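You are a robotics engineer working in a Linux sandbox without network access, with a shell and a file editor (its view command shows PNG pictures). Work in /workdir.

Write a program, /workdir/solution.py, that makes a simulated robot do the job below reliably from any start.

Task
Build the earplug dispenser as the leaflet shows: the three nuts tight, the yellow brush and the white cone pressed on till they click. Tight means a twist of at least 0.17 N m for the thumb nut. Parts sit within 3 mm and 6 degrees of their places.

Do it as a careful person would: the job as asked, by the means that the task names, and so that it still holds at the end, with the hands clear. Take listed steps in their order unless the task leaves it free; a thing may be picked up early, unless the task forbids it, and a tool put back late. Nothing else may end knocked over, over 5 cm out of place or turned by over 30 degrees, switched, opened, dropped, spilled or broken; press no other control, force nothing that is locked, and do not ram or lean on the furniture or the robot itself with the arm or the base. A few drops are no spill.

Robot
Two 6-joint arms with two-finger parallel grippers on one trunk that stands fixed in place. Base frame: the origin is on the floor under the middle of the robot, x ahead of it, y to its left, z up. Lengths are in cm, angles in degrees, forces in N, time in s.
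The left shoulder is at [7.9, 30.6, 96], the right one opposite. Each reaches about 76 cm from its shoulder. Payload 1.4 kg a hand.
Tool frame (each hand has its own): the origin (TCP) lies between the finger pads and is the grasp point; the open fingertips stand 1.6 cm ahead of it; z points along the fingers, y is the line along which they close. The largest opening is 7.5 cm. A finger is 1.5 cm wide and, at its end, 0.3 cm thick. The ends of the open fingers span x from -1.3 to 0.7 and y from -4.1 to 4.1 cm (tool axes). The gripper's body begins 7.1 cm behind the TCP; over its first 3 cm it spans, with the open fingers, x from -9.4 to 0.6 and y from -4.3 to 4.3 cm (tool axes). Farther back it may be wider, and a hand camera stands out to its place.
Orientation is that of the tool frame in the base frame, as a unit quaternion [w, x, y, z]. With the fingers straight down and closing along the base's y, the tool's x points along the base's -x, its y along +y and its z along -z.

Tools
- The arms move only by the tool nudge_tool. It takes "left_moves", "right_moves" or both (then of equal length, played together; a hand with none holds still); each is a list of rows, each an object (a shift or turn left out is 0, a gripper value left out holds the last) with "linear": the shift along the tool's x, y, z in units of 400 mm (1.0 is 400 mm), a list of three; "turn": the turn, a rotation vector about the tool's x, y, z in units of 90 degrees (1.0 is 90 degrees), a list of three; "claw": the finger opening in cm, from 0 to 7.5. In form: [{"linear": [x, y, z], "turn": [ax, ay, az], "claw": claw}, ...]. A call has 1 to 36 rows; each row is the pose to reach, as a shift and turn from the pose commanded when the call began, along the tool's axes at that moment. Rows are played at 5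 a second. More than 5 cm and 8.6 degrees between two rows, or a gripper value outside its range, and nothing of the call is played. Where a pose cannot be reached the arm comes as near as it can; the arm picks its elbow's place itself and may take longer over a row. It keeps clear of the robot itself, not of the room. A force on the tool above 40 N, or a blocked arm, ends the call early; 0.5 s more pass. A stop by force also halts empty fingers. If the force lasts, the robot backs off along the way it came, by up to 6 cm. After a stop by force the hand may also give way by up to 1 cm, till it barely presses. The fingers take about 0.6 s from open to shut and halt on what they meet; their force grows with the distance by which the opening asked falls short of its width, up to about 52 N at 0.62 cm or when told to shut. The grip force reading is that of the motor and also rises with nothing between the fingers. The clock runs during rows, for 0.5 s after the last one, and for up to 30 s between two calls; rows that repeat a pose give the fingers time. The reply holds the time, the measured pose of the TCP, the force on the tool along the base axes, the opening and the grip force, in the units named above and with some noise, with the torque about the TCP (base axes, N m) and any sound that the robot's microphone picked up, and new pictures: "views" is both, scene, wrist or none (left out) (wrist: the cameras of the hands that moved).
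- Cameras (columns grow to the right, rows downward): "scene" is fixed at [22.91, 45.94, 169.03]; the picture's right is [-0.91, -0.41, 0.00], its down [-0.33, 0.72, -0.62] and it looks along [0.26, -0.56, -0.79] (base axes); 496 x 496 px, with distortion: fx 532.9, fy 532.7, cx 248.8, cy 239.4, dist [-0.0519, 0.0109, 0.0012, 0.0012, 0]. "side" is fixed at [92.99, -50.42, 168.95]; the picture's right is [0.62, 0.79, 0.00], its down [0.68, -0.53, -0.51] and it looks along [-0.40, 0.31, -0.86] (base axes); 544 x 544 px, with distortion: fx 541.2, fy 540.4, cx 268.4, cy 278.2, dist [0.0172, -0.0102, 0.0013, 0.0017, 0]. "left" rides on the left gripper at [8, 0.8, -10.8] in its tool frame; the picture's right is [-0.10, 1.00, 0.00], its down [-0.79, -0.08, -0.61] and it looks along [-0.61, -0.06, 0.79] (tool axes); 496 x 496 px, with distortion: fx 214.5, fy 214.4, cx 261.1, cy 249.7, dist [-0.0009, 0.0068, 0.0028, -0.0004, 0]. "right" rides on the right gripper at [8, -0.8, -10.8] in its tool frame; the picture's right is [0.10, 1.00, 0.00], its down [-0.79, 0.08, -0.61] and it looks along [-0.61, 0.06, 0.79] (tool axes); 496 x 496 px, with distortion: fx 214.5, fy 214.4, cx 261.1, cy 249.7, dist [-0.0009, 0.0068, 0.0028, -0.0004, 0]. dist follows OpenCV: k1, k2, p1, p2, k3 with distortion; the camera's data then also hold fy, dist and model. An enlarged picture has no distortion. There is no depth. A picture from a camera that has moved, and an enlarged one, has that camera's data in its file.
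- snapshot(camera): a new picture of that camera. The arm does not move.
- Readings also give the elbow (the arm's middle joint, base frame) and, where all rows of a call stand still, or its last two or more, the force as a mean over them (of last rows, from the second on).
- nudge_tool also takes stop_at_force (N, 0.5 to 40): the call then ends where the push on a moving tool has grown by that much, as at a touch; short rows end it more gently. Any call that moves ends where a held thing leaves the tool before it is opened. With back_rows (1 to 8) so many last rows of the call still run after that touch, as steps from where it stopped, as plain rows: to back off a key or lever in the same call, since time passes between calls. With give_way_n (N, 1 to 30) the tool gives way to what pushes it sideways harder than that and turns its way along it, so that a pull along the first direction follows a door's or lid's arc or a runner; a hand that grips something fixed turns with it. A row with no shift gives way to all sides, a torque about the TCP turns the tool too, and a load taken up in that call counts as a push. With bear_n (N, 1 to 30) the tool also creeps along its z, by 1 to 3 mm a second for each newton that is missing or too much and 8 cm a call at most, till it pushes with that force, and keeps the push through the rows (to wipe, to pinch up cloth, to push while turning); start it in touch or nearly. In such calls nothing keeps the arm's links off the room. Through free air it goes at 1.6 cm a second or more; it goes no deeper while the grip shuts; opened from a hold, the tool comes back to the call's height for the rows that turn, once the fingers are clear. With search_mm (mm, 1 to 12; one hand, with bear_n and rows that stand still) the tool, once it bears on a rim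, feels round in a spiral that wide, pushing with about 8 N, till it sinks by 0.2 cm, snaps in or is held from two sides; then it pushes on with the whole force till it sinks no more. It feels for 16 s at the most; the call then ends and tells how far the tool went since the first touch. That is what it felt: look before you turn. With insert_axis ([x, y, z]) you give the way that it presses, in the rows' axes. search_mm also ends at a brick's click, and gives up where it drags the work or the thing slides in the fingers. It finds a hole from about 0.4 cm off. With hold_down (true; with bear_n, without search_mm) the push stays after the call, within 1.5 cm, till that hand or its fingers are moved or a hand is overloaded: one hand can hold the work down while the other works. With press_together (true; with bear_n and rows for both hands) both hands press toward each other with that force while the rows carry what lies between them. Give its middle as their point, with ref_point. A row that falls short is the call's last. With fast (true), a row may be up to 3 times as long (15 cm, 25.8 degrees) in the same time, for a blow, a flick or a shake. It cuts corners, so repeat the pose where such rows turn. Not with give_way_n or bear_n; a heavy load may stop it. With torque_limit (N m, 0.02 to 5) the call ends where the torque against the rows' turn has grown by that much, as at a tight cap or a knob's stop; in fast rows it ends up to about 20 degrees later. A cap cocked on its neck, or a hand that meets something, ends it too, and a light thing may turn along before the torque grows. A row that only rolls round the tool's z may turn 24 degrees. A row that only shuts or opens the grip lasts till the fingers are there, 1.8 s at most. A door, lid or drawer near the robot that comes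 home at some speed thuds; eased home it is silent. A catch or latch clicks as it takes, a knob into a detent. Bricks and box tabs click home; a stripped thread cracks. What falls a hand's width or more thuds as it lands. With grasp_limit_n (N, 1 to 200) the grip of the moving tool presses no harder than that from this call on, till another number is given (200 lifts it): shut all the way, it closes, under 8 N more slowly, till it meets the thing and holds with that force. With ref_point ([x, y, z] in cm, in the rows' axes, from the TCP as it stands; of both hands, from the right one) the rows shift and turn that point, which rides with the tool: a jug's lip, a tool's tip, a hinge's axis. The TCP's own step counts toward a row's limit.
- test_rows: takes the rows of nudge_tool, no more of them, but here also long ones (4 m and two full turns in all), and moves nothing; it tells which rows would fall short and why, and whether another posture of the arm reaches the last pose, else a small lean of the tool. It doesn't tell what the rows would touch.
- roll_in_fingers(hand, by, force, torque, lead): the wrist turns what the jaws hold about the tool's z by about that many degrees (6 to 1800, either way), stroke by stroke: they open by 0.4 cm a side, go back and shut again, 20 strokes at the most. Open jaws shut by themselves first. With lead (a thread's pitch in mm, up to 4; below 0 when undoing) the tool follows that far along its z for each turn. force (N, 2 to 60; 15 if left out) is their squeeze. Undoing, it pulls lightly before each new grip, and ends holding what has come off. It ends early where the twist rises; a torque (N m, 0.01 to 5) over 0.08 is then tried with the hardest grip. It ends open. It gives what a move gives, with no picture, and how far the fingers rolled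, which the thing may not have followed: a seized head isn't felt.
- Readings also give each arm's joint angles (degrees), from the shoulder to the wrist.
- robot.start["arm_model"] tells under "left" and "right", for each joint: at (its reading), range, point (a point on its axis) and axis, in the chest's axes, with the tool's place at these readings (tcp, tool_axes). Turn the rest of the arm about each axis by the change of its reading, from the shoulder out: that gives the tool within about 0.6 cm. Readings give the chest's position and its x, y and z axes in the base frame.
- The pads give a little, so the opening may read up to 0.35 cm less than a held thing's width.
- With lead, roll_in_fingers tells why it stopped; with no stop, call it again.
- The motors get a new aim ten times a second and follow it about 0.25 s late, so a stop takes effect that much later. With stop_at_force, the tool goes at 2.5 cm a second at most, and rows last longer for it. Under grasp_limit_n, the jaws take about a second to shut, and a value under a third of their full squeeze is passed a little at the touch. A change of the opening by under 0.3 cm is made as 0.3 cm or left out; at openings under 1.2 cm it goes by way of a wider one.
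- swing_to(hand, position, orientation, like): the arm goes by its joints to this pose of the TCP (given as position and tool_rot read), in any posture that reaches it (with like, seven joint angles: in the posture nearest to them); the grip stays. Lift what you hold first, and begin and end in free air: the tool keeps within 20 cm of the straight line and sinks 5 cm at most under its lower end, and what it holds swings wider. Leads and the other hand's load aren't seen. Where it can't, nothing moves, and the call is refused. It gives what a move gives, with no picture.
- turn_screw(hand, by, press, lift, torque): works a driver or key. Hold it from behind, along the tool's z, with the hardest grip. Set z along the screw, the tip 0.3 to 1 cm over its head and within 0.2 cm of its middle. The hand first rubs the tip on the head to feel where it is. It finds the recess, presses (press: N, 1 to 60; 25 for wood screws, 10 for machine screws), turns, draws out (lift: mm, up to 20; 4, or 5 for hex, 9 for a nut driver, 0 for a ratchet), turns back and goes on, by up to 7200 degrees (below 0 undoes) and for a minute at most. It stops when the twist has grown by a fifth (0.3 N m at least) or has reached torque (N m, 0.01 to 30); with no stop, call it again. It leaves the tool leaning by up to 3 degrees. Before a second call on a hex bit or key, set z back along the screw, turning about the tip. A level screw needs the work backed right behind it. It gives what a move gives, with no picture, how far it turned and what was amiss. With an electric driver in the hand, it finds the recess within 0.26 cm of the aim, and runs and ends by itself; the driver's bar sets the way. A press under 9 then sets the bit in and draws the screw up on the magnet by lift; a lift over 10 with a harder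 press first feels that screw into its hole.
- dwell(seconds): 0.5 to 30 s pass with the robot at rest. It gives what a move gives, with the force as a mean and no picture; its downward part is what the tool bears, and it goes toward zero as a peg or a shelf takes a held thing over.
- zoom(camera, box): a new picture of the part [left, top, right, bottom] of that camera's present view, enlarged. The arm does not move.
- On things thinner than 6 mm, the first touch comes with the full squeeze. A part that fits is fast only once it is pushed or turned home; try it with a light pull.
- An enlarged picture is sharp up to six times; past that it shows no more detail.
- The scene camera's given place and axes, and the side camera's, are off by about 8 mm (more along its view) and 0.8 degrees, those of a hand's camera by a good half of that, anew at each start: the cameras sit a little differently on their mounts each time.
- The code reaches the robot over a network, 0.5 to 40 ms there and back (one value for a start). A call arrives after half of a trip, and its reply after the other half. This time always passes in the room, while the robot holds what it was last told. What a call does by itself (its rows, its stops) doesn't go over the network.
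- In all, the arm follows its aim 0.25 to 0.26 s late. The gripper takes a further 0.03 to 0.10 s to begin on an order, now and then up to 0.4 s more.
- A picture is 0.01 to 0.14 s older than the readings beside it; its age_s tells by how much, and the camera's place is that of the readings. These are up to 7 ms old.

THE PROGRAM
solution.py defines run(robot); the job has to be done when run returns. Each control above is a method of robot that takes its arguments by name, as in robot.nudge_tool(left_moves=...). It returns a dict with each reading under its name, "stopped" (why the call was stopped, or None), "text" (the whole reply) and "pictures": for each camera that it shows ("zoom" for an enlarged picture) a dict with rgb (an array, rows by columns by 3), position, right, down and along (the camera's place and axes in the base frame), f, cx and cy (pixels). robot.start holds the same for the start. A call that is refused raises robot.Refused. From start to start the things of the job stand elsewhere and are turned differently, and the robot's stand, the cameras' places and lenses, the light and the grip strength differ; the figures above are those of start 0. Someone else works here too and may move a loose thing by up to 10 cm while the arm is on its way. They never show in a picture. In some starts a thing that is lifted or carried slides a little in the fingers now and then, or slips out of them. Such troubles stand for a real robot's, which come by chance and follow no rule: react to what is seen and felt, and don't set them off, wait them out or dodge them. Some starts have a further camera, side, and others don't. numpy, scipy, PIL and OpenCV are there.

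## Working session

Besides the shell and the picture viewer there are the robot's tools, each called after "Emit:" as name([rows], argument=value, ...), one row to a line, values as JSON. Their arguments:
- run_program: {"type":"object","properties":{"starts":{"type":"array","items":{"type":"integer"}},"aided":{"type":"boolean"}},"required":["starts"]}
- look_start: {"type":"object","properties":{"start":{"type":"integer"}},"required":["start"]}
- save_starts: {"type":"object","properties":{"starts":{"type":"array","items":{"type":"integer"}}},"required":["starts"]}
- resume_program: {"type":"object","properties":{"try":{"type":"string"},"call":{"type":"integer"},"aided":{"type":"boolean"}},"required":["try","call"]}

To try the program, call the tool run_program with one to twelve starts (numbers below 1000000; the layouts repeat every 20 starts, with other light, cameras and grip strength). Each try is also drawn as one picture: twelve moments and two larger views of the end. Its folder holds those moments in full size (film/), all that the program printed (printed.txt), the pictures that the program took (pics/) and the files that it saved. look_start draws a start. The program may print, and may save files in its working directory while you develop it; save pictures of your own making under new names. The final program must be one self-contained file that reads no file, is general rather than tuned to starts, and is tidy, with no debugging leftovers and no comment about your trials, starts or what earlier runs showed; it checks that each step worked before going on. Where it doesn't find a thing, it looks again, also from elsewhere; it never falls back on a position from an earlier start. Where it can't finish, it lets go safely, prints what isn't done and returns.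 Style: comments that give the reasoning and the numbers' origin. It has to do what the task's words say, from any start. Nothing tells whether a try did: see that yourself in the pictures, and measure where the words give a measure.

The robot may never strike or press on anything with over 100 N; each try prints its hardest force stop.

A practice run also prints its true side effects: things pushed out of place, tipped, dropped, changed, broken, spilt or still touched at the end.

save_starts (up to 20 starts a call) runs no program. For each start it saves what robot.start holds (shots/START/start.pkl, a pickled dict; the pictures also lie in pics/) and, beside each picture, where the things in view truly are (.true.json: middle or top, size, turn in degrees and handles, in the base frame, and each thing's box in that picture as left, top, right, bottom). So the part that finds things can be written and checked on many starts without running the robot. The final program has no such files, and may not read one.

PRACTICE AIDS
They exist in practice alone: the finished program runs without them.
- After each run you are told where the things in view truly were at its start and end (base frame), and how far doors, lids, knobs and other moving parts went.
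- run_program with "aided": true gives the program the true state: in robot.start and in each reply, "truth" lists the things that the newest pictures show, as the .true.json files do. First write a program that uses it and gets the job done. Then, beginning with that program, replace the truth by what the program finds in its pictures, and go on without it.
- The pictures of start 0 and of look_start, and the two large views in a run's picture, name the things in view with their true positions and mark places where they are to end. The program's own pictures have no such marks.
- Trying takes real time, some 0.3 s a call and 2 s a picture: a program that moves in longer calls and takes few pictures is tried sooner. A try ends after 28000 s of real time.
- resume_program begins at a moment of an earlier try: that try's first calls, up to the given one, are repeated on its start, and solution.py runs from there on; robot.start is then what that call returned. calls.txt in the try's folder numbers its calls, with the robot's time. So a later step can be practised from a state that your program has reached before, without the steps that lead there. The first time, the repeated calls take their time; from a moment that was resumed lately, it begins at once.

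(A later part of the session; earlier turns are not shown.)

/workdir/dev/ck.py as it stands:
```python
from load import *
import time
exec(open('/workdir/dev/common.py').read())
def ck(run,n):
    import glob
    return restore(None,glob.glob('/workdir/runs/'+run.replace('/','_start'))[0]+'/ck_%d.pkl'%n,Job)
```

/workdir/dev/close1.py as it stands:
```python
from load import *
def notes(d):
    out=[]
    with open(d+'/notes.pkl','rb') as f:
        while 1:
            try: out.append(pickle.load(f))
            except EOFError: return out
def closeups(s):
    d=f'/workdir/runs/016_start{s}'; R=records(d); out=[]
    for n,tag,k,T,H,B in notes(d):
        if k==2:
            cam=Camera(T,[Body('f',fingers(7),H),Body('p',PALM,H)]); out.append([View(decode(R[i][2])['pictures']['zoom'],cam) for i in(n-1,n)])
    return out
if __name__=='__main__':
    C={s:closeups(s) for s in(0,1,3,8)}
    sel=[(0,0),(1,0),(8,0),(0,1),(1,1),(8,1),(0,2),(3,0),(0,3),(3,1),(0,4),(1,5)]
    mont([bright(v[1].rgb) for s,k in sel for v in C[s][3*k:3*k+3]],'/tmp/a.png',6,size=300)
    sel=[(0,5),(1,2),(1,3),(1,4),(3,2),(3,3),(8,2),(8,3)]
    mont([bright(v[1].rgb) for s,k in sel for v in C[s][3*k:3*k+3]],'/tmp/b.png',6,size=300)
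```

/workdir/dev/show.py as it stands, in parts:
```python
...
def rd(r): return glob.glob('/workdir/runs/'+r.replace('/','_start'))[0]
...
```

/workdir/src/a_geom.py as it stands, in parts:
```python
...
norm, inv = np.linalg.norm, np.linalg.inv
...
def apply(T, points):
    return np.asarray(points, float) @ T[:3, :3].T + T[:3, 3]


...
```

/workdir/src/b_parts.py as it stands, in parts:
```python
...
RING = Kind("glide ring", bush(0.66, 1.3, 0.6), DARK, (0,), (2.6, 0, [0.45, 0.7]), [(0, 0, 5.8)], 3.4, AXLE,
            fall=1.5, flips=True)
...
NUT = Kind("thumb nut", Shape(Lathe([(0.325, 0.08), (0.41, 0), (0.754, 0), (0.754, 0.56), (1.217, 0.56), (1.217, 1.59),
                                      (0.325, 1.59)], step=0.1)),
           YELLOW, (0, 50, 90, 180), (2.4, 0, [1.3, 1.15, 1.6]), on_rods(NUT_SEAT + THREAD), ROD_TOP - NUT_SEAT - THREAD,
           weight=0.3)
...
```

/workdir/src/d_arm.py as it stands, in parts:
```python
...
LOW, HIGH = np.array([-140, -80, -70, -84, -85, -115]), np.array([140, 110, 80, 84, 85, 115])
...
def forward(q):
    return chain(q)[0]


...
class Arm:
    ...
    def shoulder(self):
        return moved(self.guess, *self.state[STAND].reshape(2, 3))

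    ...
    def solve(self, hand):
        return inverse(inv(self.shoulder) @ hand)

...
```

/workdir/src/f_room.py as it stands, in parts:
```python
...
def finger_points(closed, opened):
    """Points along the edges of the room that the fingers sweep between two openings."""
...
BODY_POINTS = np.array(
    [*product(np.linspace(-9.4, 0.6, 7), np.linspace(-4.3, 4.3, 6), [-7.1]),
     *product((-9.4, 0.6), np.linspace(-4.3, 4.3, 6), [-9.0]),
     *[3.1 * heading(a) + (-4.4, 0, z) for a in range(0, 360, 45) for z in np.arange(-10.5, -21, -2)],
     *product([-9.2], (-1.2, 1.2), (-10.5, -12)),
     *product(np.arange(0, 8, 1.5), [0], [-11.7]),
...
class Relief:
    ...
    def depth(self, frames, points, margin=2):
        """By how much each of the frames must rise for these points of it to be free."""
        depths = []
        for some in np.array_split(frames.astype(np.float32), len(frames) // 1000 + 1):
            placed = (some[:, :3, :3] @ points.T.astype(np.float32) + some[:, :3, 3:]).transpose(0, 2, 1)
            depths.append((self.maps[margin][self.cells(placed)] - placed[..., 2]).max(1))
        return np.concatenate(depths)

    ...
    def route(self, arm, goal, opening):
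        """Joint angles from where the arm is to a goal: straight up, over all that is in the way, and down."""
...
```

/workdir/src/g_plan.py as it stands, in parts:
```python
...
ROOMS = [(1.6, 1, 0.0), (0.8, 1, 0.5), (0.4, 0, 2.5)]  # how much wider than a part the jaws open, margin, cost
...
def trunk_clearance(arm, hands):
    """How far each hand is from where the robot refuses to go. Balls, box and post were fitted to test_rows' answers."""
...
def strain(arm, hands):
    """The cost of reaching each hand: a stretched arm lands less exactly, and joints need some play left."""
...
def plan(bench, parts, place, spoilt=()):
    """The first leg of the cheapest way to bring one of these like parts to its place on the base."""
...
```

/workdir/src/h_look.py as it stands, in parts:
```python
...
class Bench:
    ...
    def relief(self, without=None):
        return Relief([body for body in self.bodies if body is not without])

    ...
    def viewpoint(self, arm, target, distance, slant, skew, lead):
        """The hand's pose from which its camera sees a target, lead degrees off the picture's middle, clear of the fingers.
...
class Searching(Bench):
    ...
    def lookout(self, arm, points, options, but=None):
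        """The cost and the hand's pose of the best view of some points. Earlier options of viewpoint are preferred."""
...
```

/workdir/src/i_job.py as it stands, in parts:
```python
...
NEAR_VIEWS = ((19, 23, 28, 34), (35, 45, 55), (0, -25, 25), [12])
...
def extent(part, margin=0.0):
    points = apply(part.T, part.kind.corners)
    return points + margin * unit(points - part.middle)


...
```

```bash
cd /workdir && cat dev/load.py dev/note.py; ls runs/029_start149 | head -40; cat > dev/s_.py <<'E'
from ck import *
B=ck('029/149',505)
arm=B.arms[0]
nuts=[p for p in B.loose if p.kind is NUT]
print([p.middle for p in nuts], arm.shoulder[:3,3], arm.angles)
leg=plan(B,nuts,np.array(NUT.places[2]))
part=leg.part
print(leg.arm.side, leg.cost, leg.start@leg.grasp, trunk_clearance(arm,(leg.start@leg.grasp)[None]), arm.solve(leg.start@leg.grasp))
hands=np.array([B.viewpoint(arm, extent(part).mean(0), *o) for o in product(*NEAR_VIEWS)])
for o,h,c,s in zip(product(*NEAR_VIEWS),hands,trunk_clearance(arm,hands),strain(arm,hands)): print(o,h[:3,3],c,s,arm.solve(h))
c,h=B.lookout(arm,extent(part),NEAR_VIEWS,part); print(c,h)
path=B.relief().route(arm,arm.solve(h)[0].clip(LOW,HIGH),5.4)
H=np.array([arm.shoulder@forward(q) for q in path])
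print(np.c_[path,H[:,:3,3],trunk_clearance(arm,H)])
E
cd dev && timeout 300 python s_.py
```

```text
import os; os.environ["OMP_NUM_THREADS"]=os.environ["OPENBLAS_NUM_THREADS"]="1"
import glob,sys,pickle,time
sys.path.insert(0,'/workdir/dev')
from util import *
for _f in sorted(glob.glob('/workdir/src/*.py')):
    exec(compile(open(_f).read(),_f,'exec'))
exec(open('/workdir/dev/note.py').read())
np.set_printoptions(precision=2,suppress=True,linewidth=200)
def bright(a,g=.7): return (255*(a/255.)**g).astype('uint8')
def overlay(view,bodies,others=(),up=1,crop=None):
    im=bright(view.rgb)
    if up!=1: im=cv2.resize(im,None,fx=up,fy=up,interpolation=cv2.INTER_CUBIC)
    for b in bodies:
        P,px,n,d=drawn(view,b.T,seen_edges(view.camera.T[:3,3],b,list(bodies)+list(others)))
        if not len(P): continue
        o,c=edge_offsets(view,px,n,2)
        for p,g in zip(px,(c>0)&(abs(o)<1.2)):
            u,v=np.round((p+.5)*up-.5).astype(int); im[v,u]=(0,255,0) if g else (255,0,0)
    return im
def records(d):
    out=[]
    with open(d+'/rec.pkl','rb') as f:
        while True:
            try: out.append(pickle.load(f))
            except Exception: return out
def decode(r):
    r=dict(r); r['pictures']={k:{**p,'rgb':cv2.imdecode(p['rgb'],1)} for k,p in r['pictures'].items()}; return r
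class EndOfRecord(Exception): pass
class Replay:
    class Refused(Exception): pass
    def __init__(s,d,stop=None): s.R=records(d); s.start=decode(s.R[0][2]); s.n=0; s.stop=stop
    def __getattr__(s,name):
        def call(**kw):
            s.n+=1
            if s.n>=len(s.R) or s.n==s.stop: raise EndOfRecord('end')
            if s.R[s.n][0]!=name: raise EndOfRecord(f'call {s.n}: {name} but recorded {s.R[s.n][0]}')
            return decode(s.R[s.n][2])
        return call
NOTE={'n':0,'shots':[]}
def note(*a,views=None,bodies=()):
    R=NOTE.get('robot'); n=R.n if R else 0
    print(n,*[('%.2f'%x if isinstance(x,(float,np.floating)) else str(x).replace('  ',' ').replace('  ',' ')) for x in a])
    if views and R and not NOTE.get('replay'):
        with open('notes.pkl','ab') as f: pickle.dump((n,a[0],len(views),views[0].camera.T,views[0].camera.blockers[0].T,[(b.name,b.T) for b in bodies]),f)
calls.txt
ck_131.pkl
ck_162.pkl
ck_188.pkl
ck_226.pkl
ck_257.pkl
ck_291.pkl
ck_317.pkl
ck_346.pkl
ck_381.pkl
ck_407.pkl
ck_441.pkl
ck_471.pkl
ck_505.pkl
ck_78.pkl
film
film.png
log.txt
notes.pkl
printed.txt
rec.pkl
solution.py
[array([-21.81,  -2.86,  -0.3 ])] [-39.26  -2.63  20.59] [  8.3   33.36 -10.1   67.32   0.37  39.02]
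right 1.9018783095147977 [[ -0.83   0.36  -0.43 -21.5 ]
 [  0.32   0.93   0.17  -2.99]
 [  0.46   0.01  -0.89   1.45]
 [  0.     0.     0.     1.  ]] [3.31] (array([-10.37,  38.87,  31.9 ,  47.62,   5.8 ,  10.38]), np.float64(-20.991601173198333))
(19, 35, 0, 12) [-23.14  -2.1    5.49] -1.8669286496792807 inf (array([ 0.54, -8.23, 64.92, 25.08, -0.25,  2.39]), np.float64(-34.09811049294877))
(19, 35, -25, 12) [-22.7   -1.64   5.49] -1.8919747394703421 inf (array([-0.13, -7.23, 64.08, 25.92, -4.15, 26.43]), np.float64(-33.74322458293844))
(19, 35, 25, 12) [-23.34  -2.71   5.49] -1.893595991094145 inf (array([  0.77,  -8.92,  65.4 ,  25.98,   3.77, -22.06]), np.float64(-34.30201003951487))
(19, 45, 0, 12) [-24.12  -2.09   5.18] -4.115562165579526 inf (array([  1.23, -22.47,  75.44,  18.81,  -0.88,   2.97]), np.float64(-38.619716922749554))
(19, 45, -25, 12) [-23.58  -1.21   5.18] -4.0 inf (array([  6.93, -18.72,  73.19,  20.39, -10.45,  32.32]), np.float64(-37.64482903665509))
(19, 45, 25, 12) [-24.24  -3.11   5.18] -4.0 inf (array([ -5.52, -21.61,  74.78,  20.84,   9.24, -27.25]), np.float64(-38.33221621502557))
(19, 55, 0, 12) [-25.04  -2.08   4.7 ] -5.95412440244848 inf (array([  2.46, -40.89,  85.43,  17.28,  -1.97,   3.86]), np.float64(-42.99417160088603))
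(19, 55, -25, 12) [-24.41  -0.81   4.7 ] -4.0 inf (array([ 17.7 , -29.21,  81.21,  17.28, -19.76,  40.79]), np.float64(-41.14113791890519))
(19, 55, 25, 12) [-25.07  -3.49   4.7 ] -4.0 inf (array([-15.65, -34.66,  83.14,  19.01,  17.79, -35.05]), np.float64(-41.98827342378863))
(23, 35, 0, 12) [-25.43  -2.07   8.77] -3.84785472571159 inf (array([  0.86, -21.14,  64.21,  38.7 ,  -0.3 ,   2.71]), np.float64(-33.79741600525016))
(23, 35, -25, 12) [-24.76  -0.64   8.77] 0.2587436946295867 inf (array([  3.52, -19.06,  62.96,  39.15,  -4.6 ,  30.07]), np.float64(-33.27017703889591))
(23, 35, 25, 12) [-25.43  -3.65   8.77] -0.4702294301026342 inf (array([ -2.51, -21.25,  64.22,  39.72,   4.19, -25.32]), np.float64(-33.80472787487284))
(23, 45, 0, 12) [-26.95  -2.05   8.01] -6.244744581740891 inf (array([  1.99, -39.76,  74.31,  37.25,  -1.12,   3.69]), np.float64(-38.127134491403844))
(23, 45, -25, 12) [-26.13   0.02   8.01] -1.2602728048265277 inf (array([ 14.16, -32.44,  71.54,  37.17, -12.25,  39.46]), np.float64(-36.93174191523558))
(23, 45, 25, 12) [-26.82  -4.27   8.01] -1.8825392845381863 inf (array([-12.32, -36.41,  73.01,  38.58,  11.05, -33.9 ]), np.float64(-37.56515579147114))
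(23, 55, 0, 12) [-28.31  -2.03   7.  ] -4.378734909365239 inf (array([  4.52, -65.29,  82.71,  44.48,  -2.94,   5.67]), np.float64(-41.801196002659445))
(23, 55, -25, 12) [-27.36   0.61   7.  ] -4.0 inf (array([ 31.52, -42.4 ,  78.26,  38.74, -24.07,  54.96]), np.float64(-39.84712712941111))
(23, 55, 25, 12) [-28.06  -4.83   7.  ] -4.0 inf (array([-29.9 , -49.6 ,  79.91,  42.15,  22.7 , -49.31]), np.float64(-40.56846499500122))
(28, 35, 0, 12) [-28.3   -2.03  12.86] -6.202006509884507 inf (array([  1.42, -34.49,  60.43,  55.83,  -0.38,   3.27]), np.float64(-32.211230208845315))
(28, 35, -25, 12) [-27.34   0.61  12.86] -2.2051892121007786 inf (array([  9.5 , -30.72,  58.81,  55.47,  -5.3 ,  36.03]), np.float64(-31.534560304840742))
(28, 35, 25, 12) [-28.05  -4.83  12.86] -3.0131059526657116 inf (array([ -8.03, -33.38,  59.95,  56.56,   4.88, -30.82]), np.float64(-32.00815016021339))
(28, 45, 0, 12) [-30.48  -2.    11.54] -5.423174739444402 inf (array([  3.7 , -56.29,  69.35,  58.78,  -1.65,   5.32]), np.float64(-35.988796491074254))
(28, 45, -25, 12) [-29.31   1.56  11.54] -4.1839703653391425 inf (array([ 27.32, -43.61,  66.35,  56.67, -15.04,  52.7 ]), np.float64(-34.704824936643305))
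(28, 45, 25, 12) [-30.04  -5.72  11.54] -5.052073343634902 inf (array([-25.57, -48.37,  67.57,  58.87,  14.13, -47.11]), np.float64(-35.22549065323962))
(28, 55, 0, 12) [-32.41  -1.98   9.87] -6.279594595788146 inf (array([ 13.94, -82.87,  75.35,  70.18,  -7.33,  14.05]), np.float64(-38.581541794776996))
(28, 55, -25, 12) [-31.04   2.39   9.87] -5.937255738845693 inf (array([ 56.37, -45.66,  71.4 ,  61.09, -28.16,  82.32]), np.float64(-36.869629700442395))
(28, 55, 25, 12) [-31.8   -6.51   9.87] -6.0 inf (array([-58.69, -51.94,  72.69,  65.48,  28.17, -80.71]), np.float64(-37.426820503631355))
(34, 35, 0, 12) [-31.74  -1.99  17.78] -3.8726015341668565 inf (array([  2.53, -45.05,  52.49,  74.35,  -0.54,   4.37]), np.float64(-28.938860757753897))
(34, 35, -25, 12) [-30.44   2.1   17.78] -0.9349351686623395 inf (array([ 19.74, -38.96,  50.62,  72.94,  -6.36,  46.27]), np.float64(-28.18427280914398))
(34, 35, 25, 12) [-31.19  -6.24  17.78] -1.0035538544722442 inf (array([-17.98, -41.93,  51.58,  74.42,   5.99, -40.75]), np.float64(-28.57092479278337))
(34, 45, 0, 12) [-34.73  -1.94  15.79] -5.526306495136135 inf (array([ 10.25, -67.21,  59.86,  79.47,  -3.68,  11.55]), np.float64(-31.97266688682341))
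(34, 45, -25, 12) [-33.13   3.4   15.79] -2.9303761929265306 inf (array([ 51.15, -46.8 ,  57.03,  76.3 , -18.01,  77.39]), np.float64(-30.797440232220247))
(34, 45, 25, 12) [-33.91  -7.46  15.79] -3.8235867334398304 inf (array([-52.53, -51.3 ,  57.98,  79.22,  17.96, -74.9 ]), np.float64(-31.190870831443114))
(34, 55, 0, 12) [-37.32  -1.91  13.31] -7.082671771367882 inf (array([159.97, -54.55,  66.74, 104.82,  -8.56, 163.92]), np.float64(-34.87279797307532))
(34, 55, -25, 12) [-35.47   4.53  13.31] -5.352570999637436 inf (array([ 88.49, -37.53,  61.25,  79.68, -25.19, 118.24]), np.float64(-32.55478533901712))
(34, 55, 25, 12) [-36.28  -8.53  13.31] -6.367418579682845 inf (array([ -96.96,  -40.73,   62.51,   83.9 ,   23.99, -123.27]), np.float64(-33.08225076484899))
50.0 [[ -0.99   0.01   0.17 -23.14]
 [  0.01   1.    -0.    -2.1 ]
 [ -0.17   0.    -0.99   5.49]
 [  0.     0.     0.     1.  ]]
[[  8.3   33.36 -10.1   67.32   0.37  39.02  -2.37   6.35  15.33  20.97]
 [  8.13  32.47  -8.5   66.42   0.36  38.25  -2.68   6.14  15.22  20.56]
 [  7.97  31.59  -6.91  65.52   0.35  37.47  -3.01   5.93  15.11  20.14]
 [  7.8   30.71  -5.31  64.62   0.33  36.69  -3.33   5.72  14.99  19.72]
 [  7.64  29.82  -3.71  63.72   0.32  35.91  -3.67   5.5   14.87  19.28]
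 [  7.47  28.94  -2.12  62.82   0.31  35.13  -4.01   5.29  14.75  18.84]
 [  7.31  28.    -0.69  62.14   0.29  34.35  -4.36   5.08  14.72  18.45]
 [  7.14  27.06   0.75  61.45   0.28  33.57  -4.72   4.87  14.69  18.06]
 [  6.97  26.1    2.13  60.85   0.27  32.79  -5.08   4.66  14.69  17.68]
 [  6.81  25.14   3.5   60.25   0.25  32.01  -5.45   4.46  14.69  17.3 ]
 [  6.64  24.16   4.89  59.65   0.24  31.23  -5.82   4.25  14.67  16.91]
 [  6.48  23.27   6.5   58.75   0.23  30.45  -6.2    4.04  14.52  16.43]
 [  6.31  22.37   8.1   57.86   0.21  29.67  -6.59   3.84  14.36  15.94]
 [  6.15  21.64  10.13  56.38   0.2   28.89  -6.98   3.64  13.92  15.28]
 [  5.99  20.91  12.12  54.92   0.19  28.11  -7.38   3.43  13.49  14.63]
 [  5.82  20.09  13.84  53.84   0.17  27.33  -7.79   3.23  13.24  14.07]
 [  5.66  19.2   15.44  52.94   0.16  26.55  -8.2    3.03  13.06  13.56]
 [  5.49  18.32  17.03  52.04   0.15  25.77  -8.62   2.84  12.88  13.04]
 [  5.33  17.43  18.63  51.14   0.13  24.99  -9.04   2.64  12.69  12.52]
 [  5.16  16.55  20.23  50.24   0.12  24.22  -9.47   2.45  12.5   11.99]
 [  5.    15.66  21.82  49.34   0.11  23.44  -9.9    2.25  12.31  11.46]
 [  4.83  14.78  23.42  48.44   0.09  22.66 -10.34   2.06  12.11  10.92]
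 [  4.66  13.89  25.02  47.55   0.08  21.88 -10.78   1.87  11.91  10.38]
 [  4.5   13.01  26.61  46.65   0.07  21.1  -11.23   1.69  11.7    9.83]
 [  4.33  12.12  28.21  45.75   0.05  20.32 -11.68   1.5   11.49   9.28]
 [  4.17  11.24  29.8   44.85   0.04  19.54 -12.14   1.32  11.27   8.72]
 [  4.    10.35  31.4   43.95   0.03  18.76 -12.6    1.14  11.05   8.17]
 [  3.84   9.33  32.82  43.37   0.01  17.98 -13.07   0.96  10.95   7.7 ]
 [  3.67   8.19  34.11  43.03   0.    17.2  -13.54   0.78  10.96   7.31]
 [  3.5    7.04  35.38  42.72  -0.01  16.42 -14.02   0.6   10.96   6.92]
 [  3.34   5.86  36.66  42.44  -0.03  15.63 -14.5    0.43  10.96   6.55]
 [  3.17   4.67  37.92  42.17  -0.04  14.85 -14.98   0.26  10.97   6.19]
 [  3.     3.46  39.18  41.94  -0.05  14.07 -15.47   0.09  10.97   5.85]
 [  2.84   2.24  40.42  41.73  -0.07  13.29 -15.96  -0.07  10.97   5.52]
 [  2.67   0.99  41.66  41.56  -0.08  12.51 -16.45  -0.23  10.97   5.21]
 [  2.5   -0.28  42.89  41.41  -0.09  11.73 -16.95  -0.39  10.97   4.92]
 [  2.33  -1.58  44.11  41.3   -0.1   10.95 -17.45  -0.55  10.98   4.66]
 [  2.17  -2.89  45.32  41.22  -0.12  10.16 -17.95  -0.71  10.98   4.38]
 [  2.    -4.24  46.51  41.18  -0.13   9.38 -18.46  -0.86  10.98   3.79]
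 [  1.83  -5.6   47.7   41.17  -0.14   8.6  -18.97  -1.01  10.98   3.19]
 [  1.66  -7.    48.87  41.21  -0.16   7.82 -19.48  -1.15  10.98   2.6 ]
 [  1.5   -8.42  50.02  41.29  -0.17   7.04 -20.    -1.3   10.97   2.  ]
 [  1.33  -9.88  51.16  41.42  -0.18   6.26 -20.52  -1.44  10.97   1.41]
 [  1.16 -11.36  52.29  41.59  -0.2    5.47 -21.04  -1.58  10.97   0.81]
 [  0.99 -12.88  53.4   41.82  -0.21   4.69 -21.56  -1.71  10.97   0.22]
 [  0.83 -14.44  54.49  42.09  -0.22   3.91 -22.08  -1.85  10.97  -0.37]
 [  0.66 -16.03  55.56  42.42  -0.23   3.13 -22.61  -1.98  10.97  -0.96]
 [  0.49 -17.29  57.13  41.94  -0.25   2.35 -23.14  -2.1   10.66  -1.55]
 [  0.5  -16.41  58.26  39.92  -0.25   2.35 -23.14  -2.1    9.99  -1.56]
 [  0.51 -14.14  60.67  35.24  -0.25   2.37 -23.14  -2.1    8.49  -1.6 ]
 [  0.52 -11.42  62.9   30.3   -0.25   2.38 -23.14  -2.1    6.99  -1.63]
 [  0.54  -8.23  64.92  25.08  -0.25   2.39 -23.14  -2.1    5.49  -1.87]]
```

```bash
cd /workdir && awk '$1>=375 && $1<=450' runs/029_start153/log.txt | cut -c1-300; cd dev; timeout 200 python show.py 029/153 right 380 400
```

```text
375 look right 0.59 0.53 2.04 [-0.04 0.06 -0.05 0.01 -0.07 0.23]
375 refit glide ring 0.72 [-6.92 32.72 0.73] 0.23
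378 look right 0.51 0.41 2.02 [-0.01 -0.06 -0.11 -0.14 0.04 0.03]
378 refit glide ring 0.71 [-6.9 32.72 0.75] 0.19
381 settle 2 0.80
387 settle 5 1.16
388 STOP ['stops so far: 1, the hardest at 40 N', 'stopped in row 1 (right hand): the force on the tool passed its limit at 40 N (the readings are from after the stop); the commanded pose is now the measured one']
389 took glide ring right 0.51 54.80 [-0.51 0.98 0.99 2.33 0.65 2.04]
390 TROUBLE the fingers missed the glide ring
394 look right 0.70 0.68 2.65 [ 0.14 -0.1 0.04 0.02 -0.14 -0.16]
397 look right 0.72 0.71 2.01 [ 0.07 -0.07 0.01 -0.05 -0.16 0.07]
400 look right 0.72 0.63 1.83 [ 0.03 -0.06 0.02 -0.11 -0.1 -0.11]
403 look right 0.69 0.62 1.95 [ 0.05 -0.1 0. -0.08 -0.08 -0.03]
403 closer glide ring 0.21 [-7.22 32.82 0.41] 0.19 [-7.15 32.82 0.34] 1.41
411 look right 0.67 0.71 2.95 [ 0.04 0.13 -0. 0.09 -0.21 0.01]
419 look right 0.55 0.61 2.90 [ 0.03 -0.09 0.06 -0.08 -0.16 -0.18]
427 look right 0.56 0.60 1.71 [ 0.06 -0.02 -0. 0.13 0.01 -0.04]
436 look left 0.59 0.63 1.83 [-0.06 0.02 0.03 -0.02 0.14 -0.18]
444 look left 0.56 0.60 2.44 [ 0.05 0.05 0. 0.06 -0.17 0.29]
380 nudge 4 [ 47.12  73.56 -44.47   3.93  -0.49  -0.1 ] [53.32, 20.75, 80.03] [3.8, 4.2, -0.7] 2.97 
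381 nudge 4 [-0.12 -0.04  0.1  -0.91  0.58 -0.21] [53.49, 20.93, 80.28] [0.8, 0.9, -0.1] 2.97 
382 nudge 7 [ 0.23  1.36 -0.55 -1.03 -1.08  0.21] [53.6, 21.03, 79.41] [1.6, 2.5, -1.7] 2.97 
383 nudge 4 [-0.05 -0.06  0.1   0.6   0.68 -0.01] [53.38, 20.97, 79.22] [1.3, 1.3, -0.6] 2.97 
384 nudge 4 [-0.08  0.    0.03  0.02  0.02  0.1 ] [53.42, 20.9, 79.19] [-1.3, -1.6, -0.8] 2.97 
385 nudge 4 [ 0.    0.02 -0.07  0.02  0.3  -0.5 ] [53.39, 20.95, 79.22] [2.7, 3.2, -1.0] 2.97 
386 nudge 4 [ 0.01  0.   -0.01 -0.01  0.    0.6 ] [53.36, 21.0, 79.23] [3.5, 2.9, -1.0] 2.97 
387 nudge 4 [ 0.01 -0.04  0.18  0.2   0.01 -0.2 ] [53.27, 20.91, 79.09] [-2.4, -1.0, -0.5] 2.97 
388 nudge 6 [ 0.38 -0.27 -0.6  -0.51  1.39  0.5 ] [52.93, 21.86, 80.01] [3.0, 4.3, -0.5] 0.51 stopped in row 1 (right hand): the force on the tool passed its limit at 40 N (the readings are from after the stop); the commanded pose is now the measured one
389 swing 0 [ 0.11 -0.06  0.11 -0.1   0.09 -0.  ] [52.82, 21.96, 80.03] [0.2, -0.6, -0.1] 0.51 
390 nudge 3 [-0.04 -0.   -0.01  0.    0.01  0.  ] [52.85, 21.93, 80.04] [-0.3, -0.7, 0.1] 3.0 
391 nudge 11 [ 0.03 -3.83 -1.8   5.61 -0.02 -0.1 ] [52.84, 21.95, 84.15] [1.0, 1.7, -0.4] 3.0 
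392 nudge 15 [  3.32 -33.45  21.32  29.7   -7.67   7.71] [41.98, 12.42, 97.05] [-0.8, -1.1, -0.1] 6.99 
395 nudge 15 [-15.41   3.73  -2.66   2.56  30.19 -39.51] [48.73, 6.21, 95.49] [0.6, -0.3, 0.5] 6.99 
398 nudge 15 [ 14.8   12.76  -0.96 -16.44 -29.8   38.5 ] [45.76, 16.09, 86.23] [-1.4, -1.6, -1.0] 6.99 
```

```bash
cd /workdir && awk '$1>=360 && $1<=375' runs/029_start153/log.txt | cut -c1-200;  awk '$1>=444' runs/029_start153/log.txt | grep -v " look " | cut -c1-200; cd dev; timeout 200 python show.py 029/153 refit,closer 370 520
```

```text
361 look right 0.52 0.52 1.60 [-0.01 0.08 -0.02 0.12 -0.02 -0.05]
361 held short sleeve 0.64 0.58 0.22 [-0.08 0.01 -0.06] [-0.15 0.77 0.11]
363 settle 2 1.12
363 sink [ 0.06 -0.02 0.51] [1.2, 1.2, 0.1]
364 sink [-0.1 -0.01 -0.28] [3.1, 0.5, -0.3]
365 sink [-0.14 -0. -0.55] [-1.9, 0.1, 1.0]
367 look right 0.53 0.55 2.97 [ 0.05 -0. 0.08 0.03 -0.18 0.12]
367 held short sleeve 0.66 0.61 0.17 [-0.07 0.01 -0.07] [-0.03 0.76 0.02]
367 engaged [-0.08 0.02 -0.43]
367 down 4.85 [-0.02 0. 4.85 0.14 0.8 1.15] [-1.9, 0.1, 1.0]
368 down 0.07 [ 0.14 0.01 0.07 0.28 -0.21 0.19] [0.1, 1.3, 1.9]
372 look right 0.52 0.56 1.51 [-0.02 0.04 -0.05 -0.09 0.01 -0.11]
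372 confirm short sleeve 0.60 [ 0.1 -0.02 -0.1 0.18 -0.21 0. ]
372 SAVED real 1753
372 LEG glide ring right 2.63 True 611.60
375 look right 0.59 0.53 2.04 [-0.04 0.06 -0.05 0.01 -0.07 0.23]
375 refit glide ring 0.72 [-6.92 32.72 0.73] 0.23
459 closer glide ring 0.27 [-20.15 -12.49 0.98] 0.27 [-20.26 -13.66 0.88] 66.88
465 closer glide ring 0.25 [ 4.77 -56.27 -0.68] 0.18 [ 4.02 -56.32 -0.75] 3.15
471 closer glide ring 0.24 [-20.17 -17.73 1. ] 0.48 [-20.4 -17.47 1.03] 64.98
471 found glide ring 0.48 [-20.4 -17.47 1.03] 64.98
471 LEG glide ring right 1.42 True 743.40
474 refit glide ring 0.51 [-20.59 -17.39 0.86] 56.08
477 refit glide ring 0.53 [-21.19 -17.4 0.83] 58.07
478 settle 0 0.20
479 settle 0 0.65
480 took glide ring right 0.00 39.90 [-0.01 -0.11 0.06 -0.22 -0.02 -0. ]
481 TROUBLE the fingers missed the glide ring
488 found glide ring 0.46 [-20.35 -18.79 0.8 ] 63.14
488 LEG glide ring right 3.97 True 776.20
491 refit glide ring 0.52 [-20.46 -18.55 0.64] 55.55
494 refit glide ring 0.53 [-20.47 -18.54 0.64] 55.20
495 settle 0 0.76
496 settle 0 0.35
497 took glide ring right 0.00 40.10 [-0. 0.02 0.03 -0.02 0.08 0.01]
498 TROUBLE the fingers missed the glide ring
505 found glide ring 0.42 [-20.41 -29.36 0.96] 63.65
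505 LEG glide ring right 1.10 True 810.90
508 refit glide ring 0.49 [-20.55 -29.32 0.8 ] 56.94
511 refit glide ring 0.53 [-20.53 -29.33 0.89] 75.87
512 settle 0 0.58
513 settle 0 0.56
514 took glide ring right 0.00 40.40 [-0.04 -0.01 0.07 -0.1 0.03 0.07]
515 TROUBLE the fingers missed the glide ring
528 closer glide ring 0.28 [-20.2 -21.14 0.9 ] 0.29 [-20.38 -20.2 1.02] 65.94
534 closer glide ring 0.26 [-20.42 -16.75 0.83] 0.44 [-20.38 -14.97 0.91] 64.45
534 found glide ring 0.44 [-20.38 -14.97 0.91] 64.45
534 LEG glide ring right 1.55 True 868.00
537 refit glide ring 0.51 [-20.53 -14.91 0.75] 55.84
540 refit glide ring 0.52 [-20.52 -14.89 0.85] 76.33
541 settle 0 0.51
544 settle 2 0.88
545 took glide ring right 0.00 39.80 [-0.05 0.02 0.1 0.11 -0.09 0.23]
546 TROUBLE the fingers missed the glide ring
559 closer glide ring 0.37 [-20.27 -9.21 0.73] 0.30 [-20.24 -7.42 0.92] 67.48
565 closer glide ring 0.37 [-20.24 -2.29 0.65] 0.27 [-20.48 -2.78 0.91] 61.74
571 closer glide ring 0.30 [-20.27 -23.  0.69] 0.29 [-20.27 -25.74 0.8 ] 65.84
577 closer glide ring 0.28 [-20.24 -18.81 0.65] 0.42 [-20.37 -18.05 0.93] 64.69
577 found glide ring 0.42 [-20.37 -18.05 0.93] 64.69
577 LEG glide ring right 4.19 True 948.30
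580 refit glide ring 0.52 [-20.55 -18.02 0.77] 55.74
583 refit glide ring 0.52 [-21.08 -18.02 0.75] 59.48
586 refit glide ring 0.52 [-20.71 -17.98 0.82] 70.20
588 settle 1 0.74
590 settle 1 0.76
591 took glide ring right 0.00 42.30 [-0.05 0.01 0.08 0.31 0.06 -0.16]
592 TROUBLE the fingers missed the glide ring
599 found glide ring 0.48 [-20.36 -19.98 0.84] 63.51
599 LEG glide ring right 2.16 True 988.30
602 refit glide ring 0.53 [-20.49 -19.18 0.68] 55.32
605 refit glide ring 0.53 [-21.01 -19.2 0.66] 59.74
606 settle 0 0.71
608 settle 1 0.90
609 took glide ring right 0.00 42.10 [-0.11 -0.03 0.02 -0.34 0.21 0.2 ]
610 TROUBLE the fingers missed the glide ring
617 found glide ring 0.44 [-20.39 -17.43 0.87] 63.29
617 LEG glide ring right 4.48 True 1024.10
620 refit glide ring 0.52 [-20.5 -17.32 0.72] 55.91
623 refit glide ring 0.52 [-21.09 -17.31 0.69] 58.23
626 refit glide ring 0.54 [-20.69 -17.22 0.76] 70.20
627 settle 0 0.66
629 settle 1 1.04
630 took glide ring right 0.00 42.10 [-0.05 -0.06 0.1 0.48 0.27 -0.84]
631 TROUBLE the fingers missed the glide ring
Stopped: the fingers missed the glide ring.
Not done: glide ring, wheel, collar plate, thumb nut, thumb nut, thumb nut, brush, cone, card, tube, lid.
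```

View /tmp/a.png

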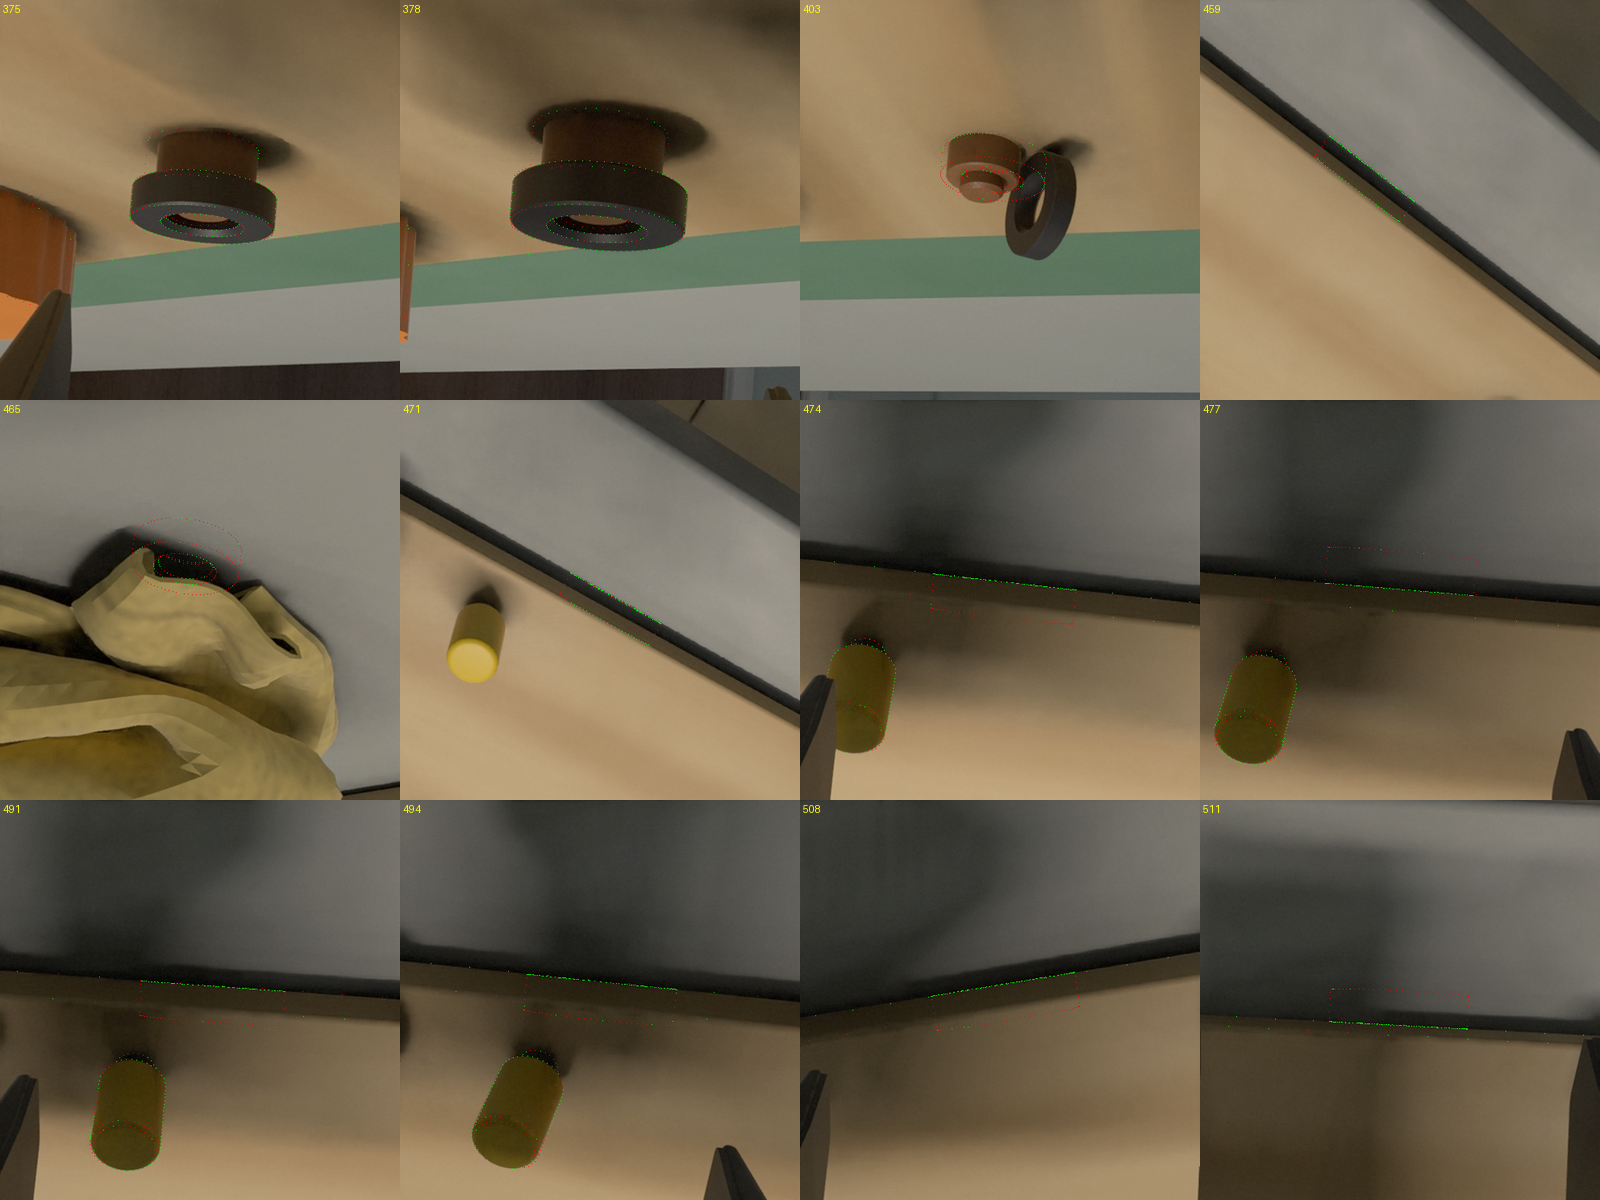

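```bash
cd /workdir && cat > dev/s_.py <<'E'
from ck import *
from show import *
B=ck('029/153',372)
arm=B.arms[0]
ring=[p for p in B.loose if p.kind is RING][0]
for n,tag,k,T,H,Bd in notes(rd('029/153')):
    if n==378 and tag=='refit':
        ring.T=dict(Bd)['glide ring']; print('hand at look',H)
print([(p.name,p.middle) for p in B.loose])
leg=plan(B,[ring],np.array(RING.places[0]))
hand=leg.start@leg.grasp
print(leg.arm.side,leg.cost,hand,arm.solve(hand), B.gap(hand,ring))
print('ring mid in tool',apply(inv(hand),ring.middle))
rel=B.relief(ring)
for gap,m,_ in ROOMS: print(gap,m,rel.depth(hand[None],finger_points(2.6,2.6+gap),m),rel.depth(hand[None],BODY_POINTS,m+1))
E
cd dev && timeout 300 python s_.py; cd ..; grep -h -A8 "LEG glide" runs/02[6-9]*/log.txt | grep "LEG\|took\|refit" | cut -c1-150 | head -70
```

```text
hand at look [[-0.39 -0.76  0.51 -7.77]
 [-0.47  0.64  0.61 31.47]
 [-0.79 -0.   -0.61  4.87]
 [ 0.    0.    0.    1.  ]]
[('collar plate', array([  0.  , -18.5 ,   0.85])), ('wheel', array([ 4. , 32. ,  2.4])), ('card', array([-16. ,   5.5,   2.1])), ('glide ring', array([-6.9 , 32.72,  1.05])), ('thumb nut', array([-14.93,  -1.6 ,   0.81])), ('brush', array([-18.  , -20.01,   1.23])), ('thumb nut', array([-18.39, -23.94,   0.75])), ('thumb nut', array([13.51, -9.72, -0.32])), ('lid', array([ -5.96, -32.55,   1.49])), ('cone', array([  1.29, -40.46,   0.61])), ('tube', array([ 11.45, -40.22,   3.44]))]
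left 4.722450331368862 [[-0.49  0.17  0.85 -7.89]
 [ 0.08  0.98 -0.15 32.9 ]
 [-0.87 -0.   -0.5   2.2 ]
 [ 0.    0.    0.    1.  ]] (array([ 57.06,  84.4 , -63.39,  36.65, -52.34,  51.  ]), np.float64(5.920425289004129)) 1.6
ring mid in tool [0.5  0.   1.45]
1.6 1 [-0.15] [-0.46]
0.8 1 [-0.15] [-0.46]
0.4 0 [-0.15] [-0.46]
404 LEG glide ring right 2.67 True 650.70
407 refit glide ring 0.78 [-6.84 32.66 0.6 ] 1.31
410 refit glide ring 0.73 [-6.74 32.75 0.72] 0.10
421 took glide ring right 2.42 52.40 [-0.18 -0.17 0.07 -0.14 0.2 0.27]
400 LEG glide ring right 2.43 True 620.20
403 refit glide ring 0.74 [-6.79 32.7 0.53] 1.70
406 refit glide ring 0.70 [-6.7 32.87 0.66] 0.26
420 took glide ring right 0.00 38.10 [ 0.36 0.32 1.17 1.11 -1.81 -0.66]
428 LEG glide ring right 6.06 True 664.00
431 refit glide ring 0.72 [-6.76 32.75 0.47] 1.75
434 refit glide ring 0.73 [-6.95 32.72 0.42] 0.83
443 took glide ring right 2.44 54.50 [-0.12 -0.04 0.07 -0.36 -0.06 -0.55]
364 LEG glide ring right 1.67 True 550.60
367 refit glide ring 0.75 [-6.86 32.66 0.66] 1.21
370 refit glide ring 0.78 [-6.79 32.71 0.71] 0.34
373 refit glide ring 0.74 [-6.83 32.72 0.73] 0.22
439 LEG glide ring right 1.66 True 711.50
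442 refit glide ring 0.70 [-6.95 32.58 0.73] 0.19
445 refit glide ring 0.76 [-6.84 32.62 0.76] 0.17
450 took glide ring right 2.44 53.40 [-0.03 0.02 0.06 -0.1 -0.24 -0.14]
332 LEG glide ring right 0.90 True 521.00
335 refit glide ring 0.73 [-7.02 32.53 0.75] 0.03
338 refit glide ring 0.64 [-7.03 32.51 0.75] 0.05
341 took glide ring right 2.44 56.10 [ 0.07 0.06 -0.08 0.04 -0.15 -0.17]
375 LEG glide ring right 2.72 True 585.40
378 refit glide ring 0.69 [-6.97 32.58 0.74] 0.13
381 refit glide ring 0.74 [-6.95 32.68 0.74] 0.19
387 took glide ring right 2.45 52.50 [ 0.07 0.11 0.01 0. -1.21 -1.19]
445 LEG glide ring right 2.60 True 725.40
448 refit glide ring 0.54 [-7. 32.43 0.74] 0.08
451 refit glide ring 0.57 [-6.98 32.58 0.73] 0.16
460 took glide ring right 2.43 56.50 [ 0.08 0.08 -0.11 0.46 -0.67 -0.28]
392 LEG glide ring right 3.01 True 642.70
395 refit glide ring 0.68 [-6.93 32.65 0.72] 0.24
398 refit glide ring 0.71 [-6.88 32.64 0.75] 0.16
404 took glide ring right 2.44 49.70 [-0.05 -0.06 0.03 -0.06 0.49 -0.22]
346 LEG glide ring right 0.90 True 559.10
350 refit glide ring 0.65 [-6.99 32.54 0.74] 0.06
353 refit glide ring 0.55 [-7.04 32.53 0.74] 0.07
356 took glide ring right 2.44 57.00 [ 0.08 0.02 0.06 -0.04 -0.14 0.33]
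427 LEG glide ring right 2.83 True 744.50
430 refit glide ring 0.71 [-6.87 32.59 0.73] 0.26
433 refit glide ring 0.72 [-6.83 32.65 0.76] 0.15
436 took glide ring right 2.43 60.10 [-0.01 0.1 -0.02 0.23 -0.02 0.1 ]
372 LEG glide ring right 2.63 True 611.60
375 refit glide ring 0.72 [-6.92 32.72 0.73] 0.23
378 refit glide ring 0.71 [-6.9 32.72 0.75] 0.19
389 took glide ring right 0.51 54.80 [-0.51 0.98 0.99 2.33 0.65 2.04]
471 LEG glide ring right 1.42 True 743.40
474 refit glide ring 0.51 [-20.59 -17.39 0.86] 56.08
477 refit glide ring 0.53 [-21.19 -17.4 0.83] 58.07
480 took glide ring right 0.00 39.90 [-0.01 -0.11 0.06 -0.22 -0.02 -0. ]
488 LEG glide ring right 3.97 True 776.20
491 refit glide ring 0.52 [-20.46 -18.55 0.64] 55.55
494 refit glide ring 0.53 [-20.47 -18.54 0.64] 55.20
497 took glide ring right 0.00 40.10 [-0. 0.02 0.03 -0.02 0.08 0.01]
505 LEG glide ring right 1.10 True 810.90
508 refit glide ring 0.49 [-20.55 -29.32 0.8 ] 56.94
511 refit glide ring 0.53 [-20.53 -29.33 0.89] 75.87
514 took glide ring right 0.00 40.40 [-0.04 -0.01 0.07 -0.1 0.03 0.07]
534 LEG glide ring right 1.55 True 868.00
537 refit glide ring 0.51 [-20.53 -14.91 0.75] 55.84
540 refit glide ring 0.52 [-20.52 -14.89 0.85] 76.33
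545 took glide ring right 0.00 39.80 [-0.05 0.02 0.1 0.11 -0.09 0.23]
577 LEG glide ring right 4.19 True 948.30
580 refit glide ring 0.52 [-20.55 -18.02 0.77] 55.74
583 refit glide ring 0.52 [-21.08 -18.02 0.75] 59.48
586 refit glide ring 0.52 [-20.71 -17.98 0.82] 70.20
599 LEG glide ring right 2.16 True 988.30
602 refit glide ring 0.53 [-20.49 -19.18 0.68] 55.32
```

```bash
cd /workdir && grep -n "LEG\|TROUBLE\|STOP" runs/029_start155/log.txt | cut -c1-200;  awk '$1>=345 && $1<=435' runs/029_start155/log.txt | cut -c1-200
```

```text
24:78 LEG cup right 0.00 True 108.30
49:111 LEG long sleeve right 0.21 True 158.30
77:143 LEG long sleeve right 0.05 True 217.70
103:176 LEG long sleeve right 1.49 True 274.70
131:216 LEG axle plate right 0.12 True 345.70
139:229 STOP ['stopped in row 6 (right hand): the held thing left the tool; the commanded pose is now the measured one']
140:230 TROUBLE the axle plate slipped out of the fingers
144:238 LEG axle plate right 0.92 True 381.60
169:274 LEG short sleeve right 0.01 True 428.40
194:301 LEG short sleeve right 0.00 True 474.40
219:329 LEG short sleeve right 9.18 True 523.20
279:419 TROUBLE the short sleeve would not go in
286:429 LEG short sleeve right 10.44 True 703.10
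289:432 TROUBLE the short sleeve can't be reached
290:433 LEG short sleeve right inf True 714.00
291:433 TROUBLE the short sleeve can't be reached
295:440 LEG short sleeve right inf True 727.70
296:440 TROUBLE the short sleeve can't be reached
300:447 LEG short sleeve right 19.35 True 742.10
303:450 TROUBLE the short sleeve can't be reached
304:451 LEG short sleeve right inf True 754.00
305:451 TROUBLE the short sleeve can't be reached
309:458 LEG short sleeve right inf True 767.60
310:458 TROUBLE the short sleeve can't be reached
314:465 LEG short sleeve right inf True 782.20
315:465 TROUBLE the short sleeve can't be reached
346 settle 7 0.87
347 took short sleeve right 1.44 58.90 [ 0.24 0.02 0.29 -0.02 -0.92 0.01]
351 look right 0.55 0.55 1.07 [ 0.02 -0.05 0.04 -0.05 0. 0.07]
351 held short sleeve 0.74 0.66 0.59 [-0.21 0.01 -0.12] [-1.16 1.08 1.52]
357 settle 5 0.95
359 look right 0.54 0.54 1.70 [-0.05 0.06 0.03 0.09 0.05 -0.01]
359 held short sleeve 0.74 0.71 0.58 [-0.22 0.01 -0.09] [-1.05 0.13 1.38]
360 settle 1 0.97
360 sink [ 0.08 -0.03 0.5 ] [-1.3, 0.1, 0.0]
361 sink [ 0. -0.06 0.02] [-1.7, -0.1, -0.6]
362 sink [-0.01 -0.01 -0.06] [-3.8, 0.0, 2.6]
363 sink [ 0. 0. -0.06] [-3.5, -0.2, 2.6]
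364 sink [ 0.03 0. -0.05] [-4.3, -0.5, 2.2]
365 sink [ 0.06 -0.01 -0.06] [-2.9, -1.1, 2.0]
366 sink [ 0.07 0.03 -0.05] [-3.6, -0.8, 3.0]
370 look right 0.54 0.53 0.90 [-0.01 0.02 -0.01 0.03 0.07 -0.02]
370 held short sleeve 0.73 0.69 0.59 [-0.21 -0. -0.11] [-0.76 0.75 1.01]
371 settle 1 1.02
371 sink [0.28 0.03 0.66] [0.0, -0.2, -0.6]
372 sink [ 0.19 -0. -0.02] [-1.3, -0.5, 0.4]
373 sink [ 0.19 0.02 -0.08] [-4.8, -1.3, 2.4]
374 sink [ 0.21 -0.02 -0.08] [-2.7, -0.9, 3.5]
375 sink [ 0.23 0. -0.07] [-3.3, -0.6, 2.4]
376 sink [ 0.24 -0. -0.09] [-4.5, -0.4, 2.2]
377 sink [ 0.26 0.05 -0.09] [-3.4, 0.1, 2.6]
381 look right 0.54 0.54 1.16 [-0.01 0. 0.02 -0.01 0.05 0.14]
381 held short sleeve 0.75 0.71 0.60 [-0.2 -0.01 -0.12] [-0.54 1.1 0.71]
383 settle 2 1.02
383 sink [-0.06 0.02 0.53] [-0.3, -1.3, -0.7]
384 sink [-0.13 -0.01 -0.01] [-1.3, -0.1, -0.3]
385 sink [-0.14 0.02 -0.08] [-2.3, -0.1, 3.6]
386 sink [-0.13 0. -0.08] [-3.5, 0.2, 2.6]
387 sink [-0.1 -0.01 -0.09] [-3.5, -0.9, 1.6]
388 sink [-0.08 -0. -0.1 ] [-3.5, -1.4, 2.3]
389 sink [-0.06 0.01 -0.09] [-4.4, -0.3, 2.3]
393 look right 0.54 0.54 1.15 [-0.02 0.06 0.02 0.02 0.03 -0.11]
393 held short sleeve 0.75 0.72 0.61 [-0.19 -0.02 -0.13] [-0.36 1.47 0.47]
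398 settle 5 1.27
398 sink [0.35 0.01 0.55] [-0.4, -0.3, -0.2]
399 sink [ 0.29 0. -0.01] [-0.1, -0.7, 0.7]
400 sink [ 0.27 0.05 -0.08] [-2.4, 0.0, 3.2]
401 sink [ 0.29 0.04 -0.08] [-2.1, -0.2, 2.8]
402 sink [ 0.31 0.03 -0.08] [-3.2, -0.3, 2.2]
403 sink [ 0.32 0.03 -0.08] [-3.6, 0.2, 1.7]
404 sink [ 0.33 0. -0.11] [-3.8, -0.3, 3.3]
408 look right 0.55 0.54 0.84 [-0.01 0.01 0.02 0.02 0.02 -0.02]
408 held short sleeve 0.73 0.70 0.60 [-0.22 -0.02 -0.07] [-0.31 -0.51 0.41]
414 settle 5 1.01
414 sink [-0.2 -0.04 0.62] [-0.5, 0.0, 0.3]
415 sink [-0.34 -0.05 -0.19] [-1.8, -0.1, 2.0]
416 sink [-0.49 -0.09 -0.89] [-1.5, -1.2, 0.9]
418 look right 0.53 0.54 1.37 [ 0.01 0.07 0.04 -0.02 -0.11 -0.11]
418 held short sleeve 0.69 0.69 0.93 [-0.14 -0.04 -0.12] [-0.21 3.2 0.25]
418 engaged [-0.66 -0.09 -0.85]
419 TROUBLE the short sleeve would not go in
422 look right 0.72 0.72 0.82 [-0.01 -0.05 -0.04 -0.04 0.03 0.01]
422 held short sleeve 0.66 0.66 0.60 [-0.21 -0.02 -0.08] [-0.14 0.05 0.18]
424 settle 1 0.88
424 down 0.65 [ 0.24 -0. 0.65 0.15 -0.64 -0.12] [4.1, 0.3, -0.3]
425 down 0.55 [ 0.22 -0. 0.55 -0.04 -0.62 0.06] [4.2, -0.2, -0.4]
426 down 0.27 [ 0.23 0.05 0.28 0.04 -0.4 0.01] [-2.5, -0.3, 0.7]
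429 LEG short sleeve right 10.44 True 703.10
432 look right 0.55 0.56 3.59 [ 0.08 -0.16 0.01 -0.15 -0.15 0.15]
432 refit short sleeve 0.74 [15.15 -5.41 -1.13] 0.09
432 TROUBLE the short sleeve can't be reached
433 LEG short sleeve right inf True 714.00
433 TROUBLE the short sleeve can't be reached
```

```bash
cd /workdir; awk '$1>=329 && $1<=347' runs/029_start155/log.txt | cut -c1-200; cd dev; timeout 200 python show.py 029/155 refit,held 329 425
```

```text
329 look right 0.48 0.49 1.14 [-0.04 0.1 -0.02 -0.06 0.09 -0.06]
329 confirm short sleeve 0.70 [ 0.16 0. -0.09 -0.38 0.79 -0. ]
329 SAVED real 1517
329 LEG short sleeve right 9.18 True 523.20
332 look right 0.57 0.57 2.41 [ 0.03 -0.14 -0. -0.17 -0.12 0.05]
332 refit short sleeve 0.74 [13.96 -4.95 -1.14] 0.05
335 look right 0.74 0.73 3.44 [-0.16 0.05 -0.22 0.02 0.52 0.02]
335 refit short sleeve 0.73 [13.92 -5.07 -1.15] 0.03
338 settle 2 0.42
346 settle 7 0.87
347 took short sleeve right 1.44 58.90 [ 0.24 0.02 0.29 -0.02 -0.92 0.01]
```

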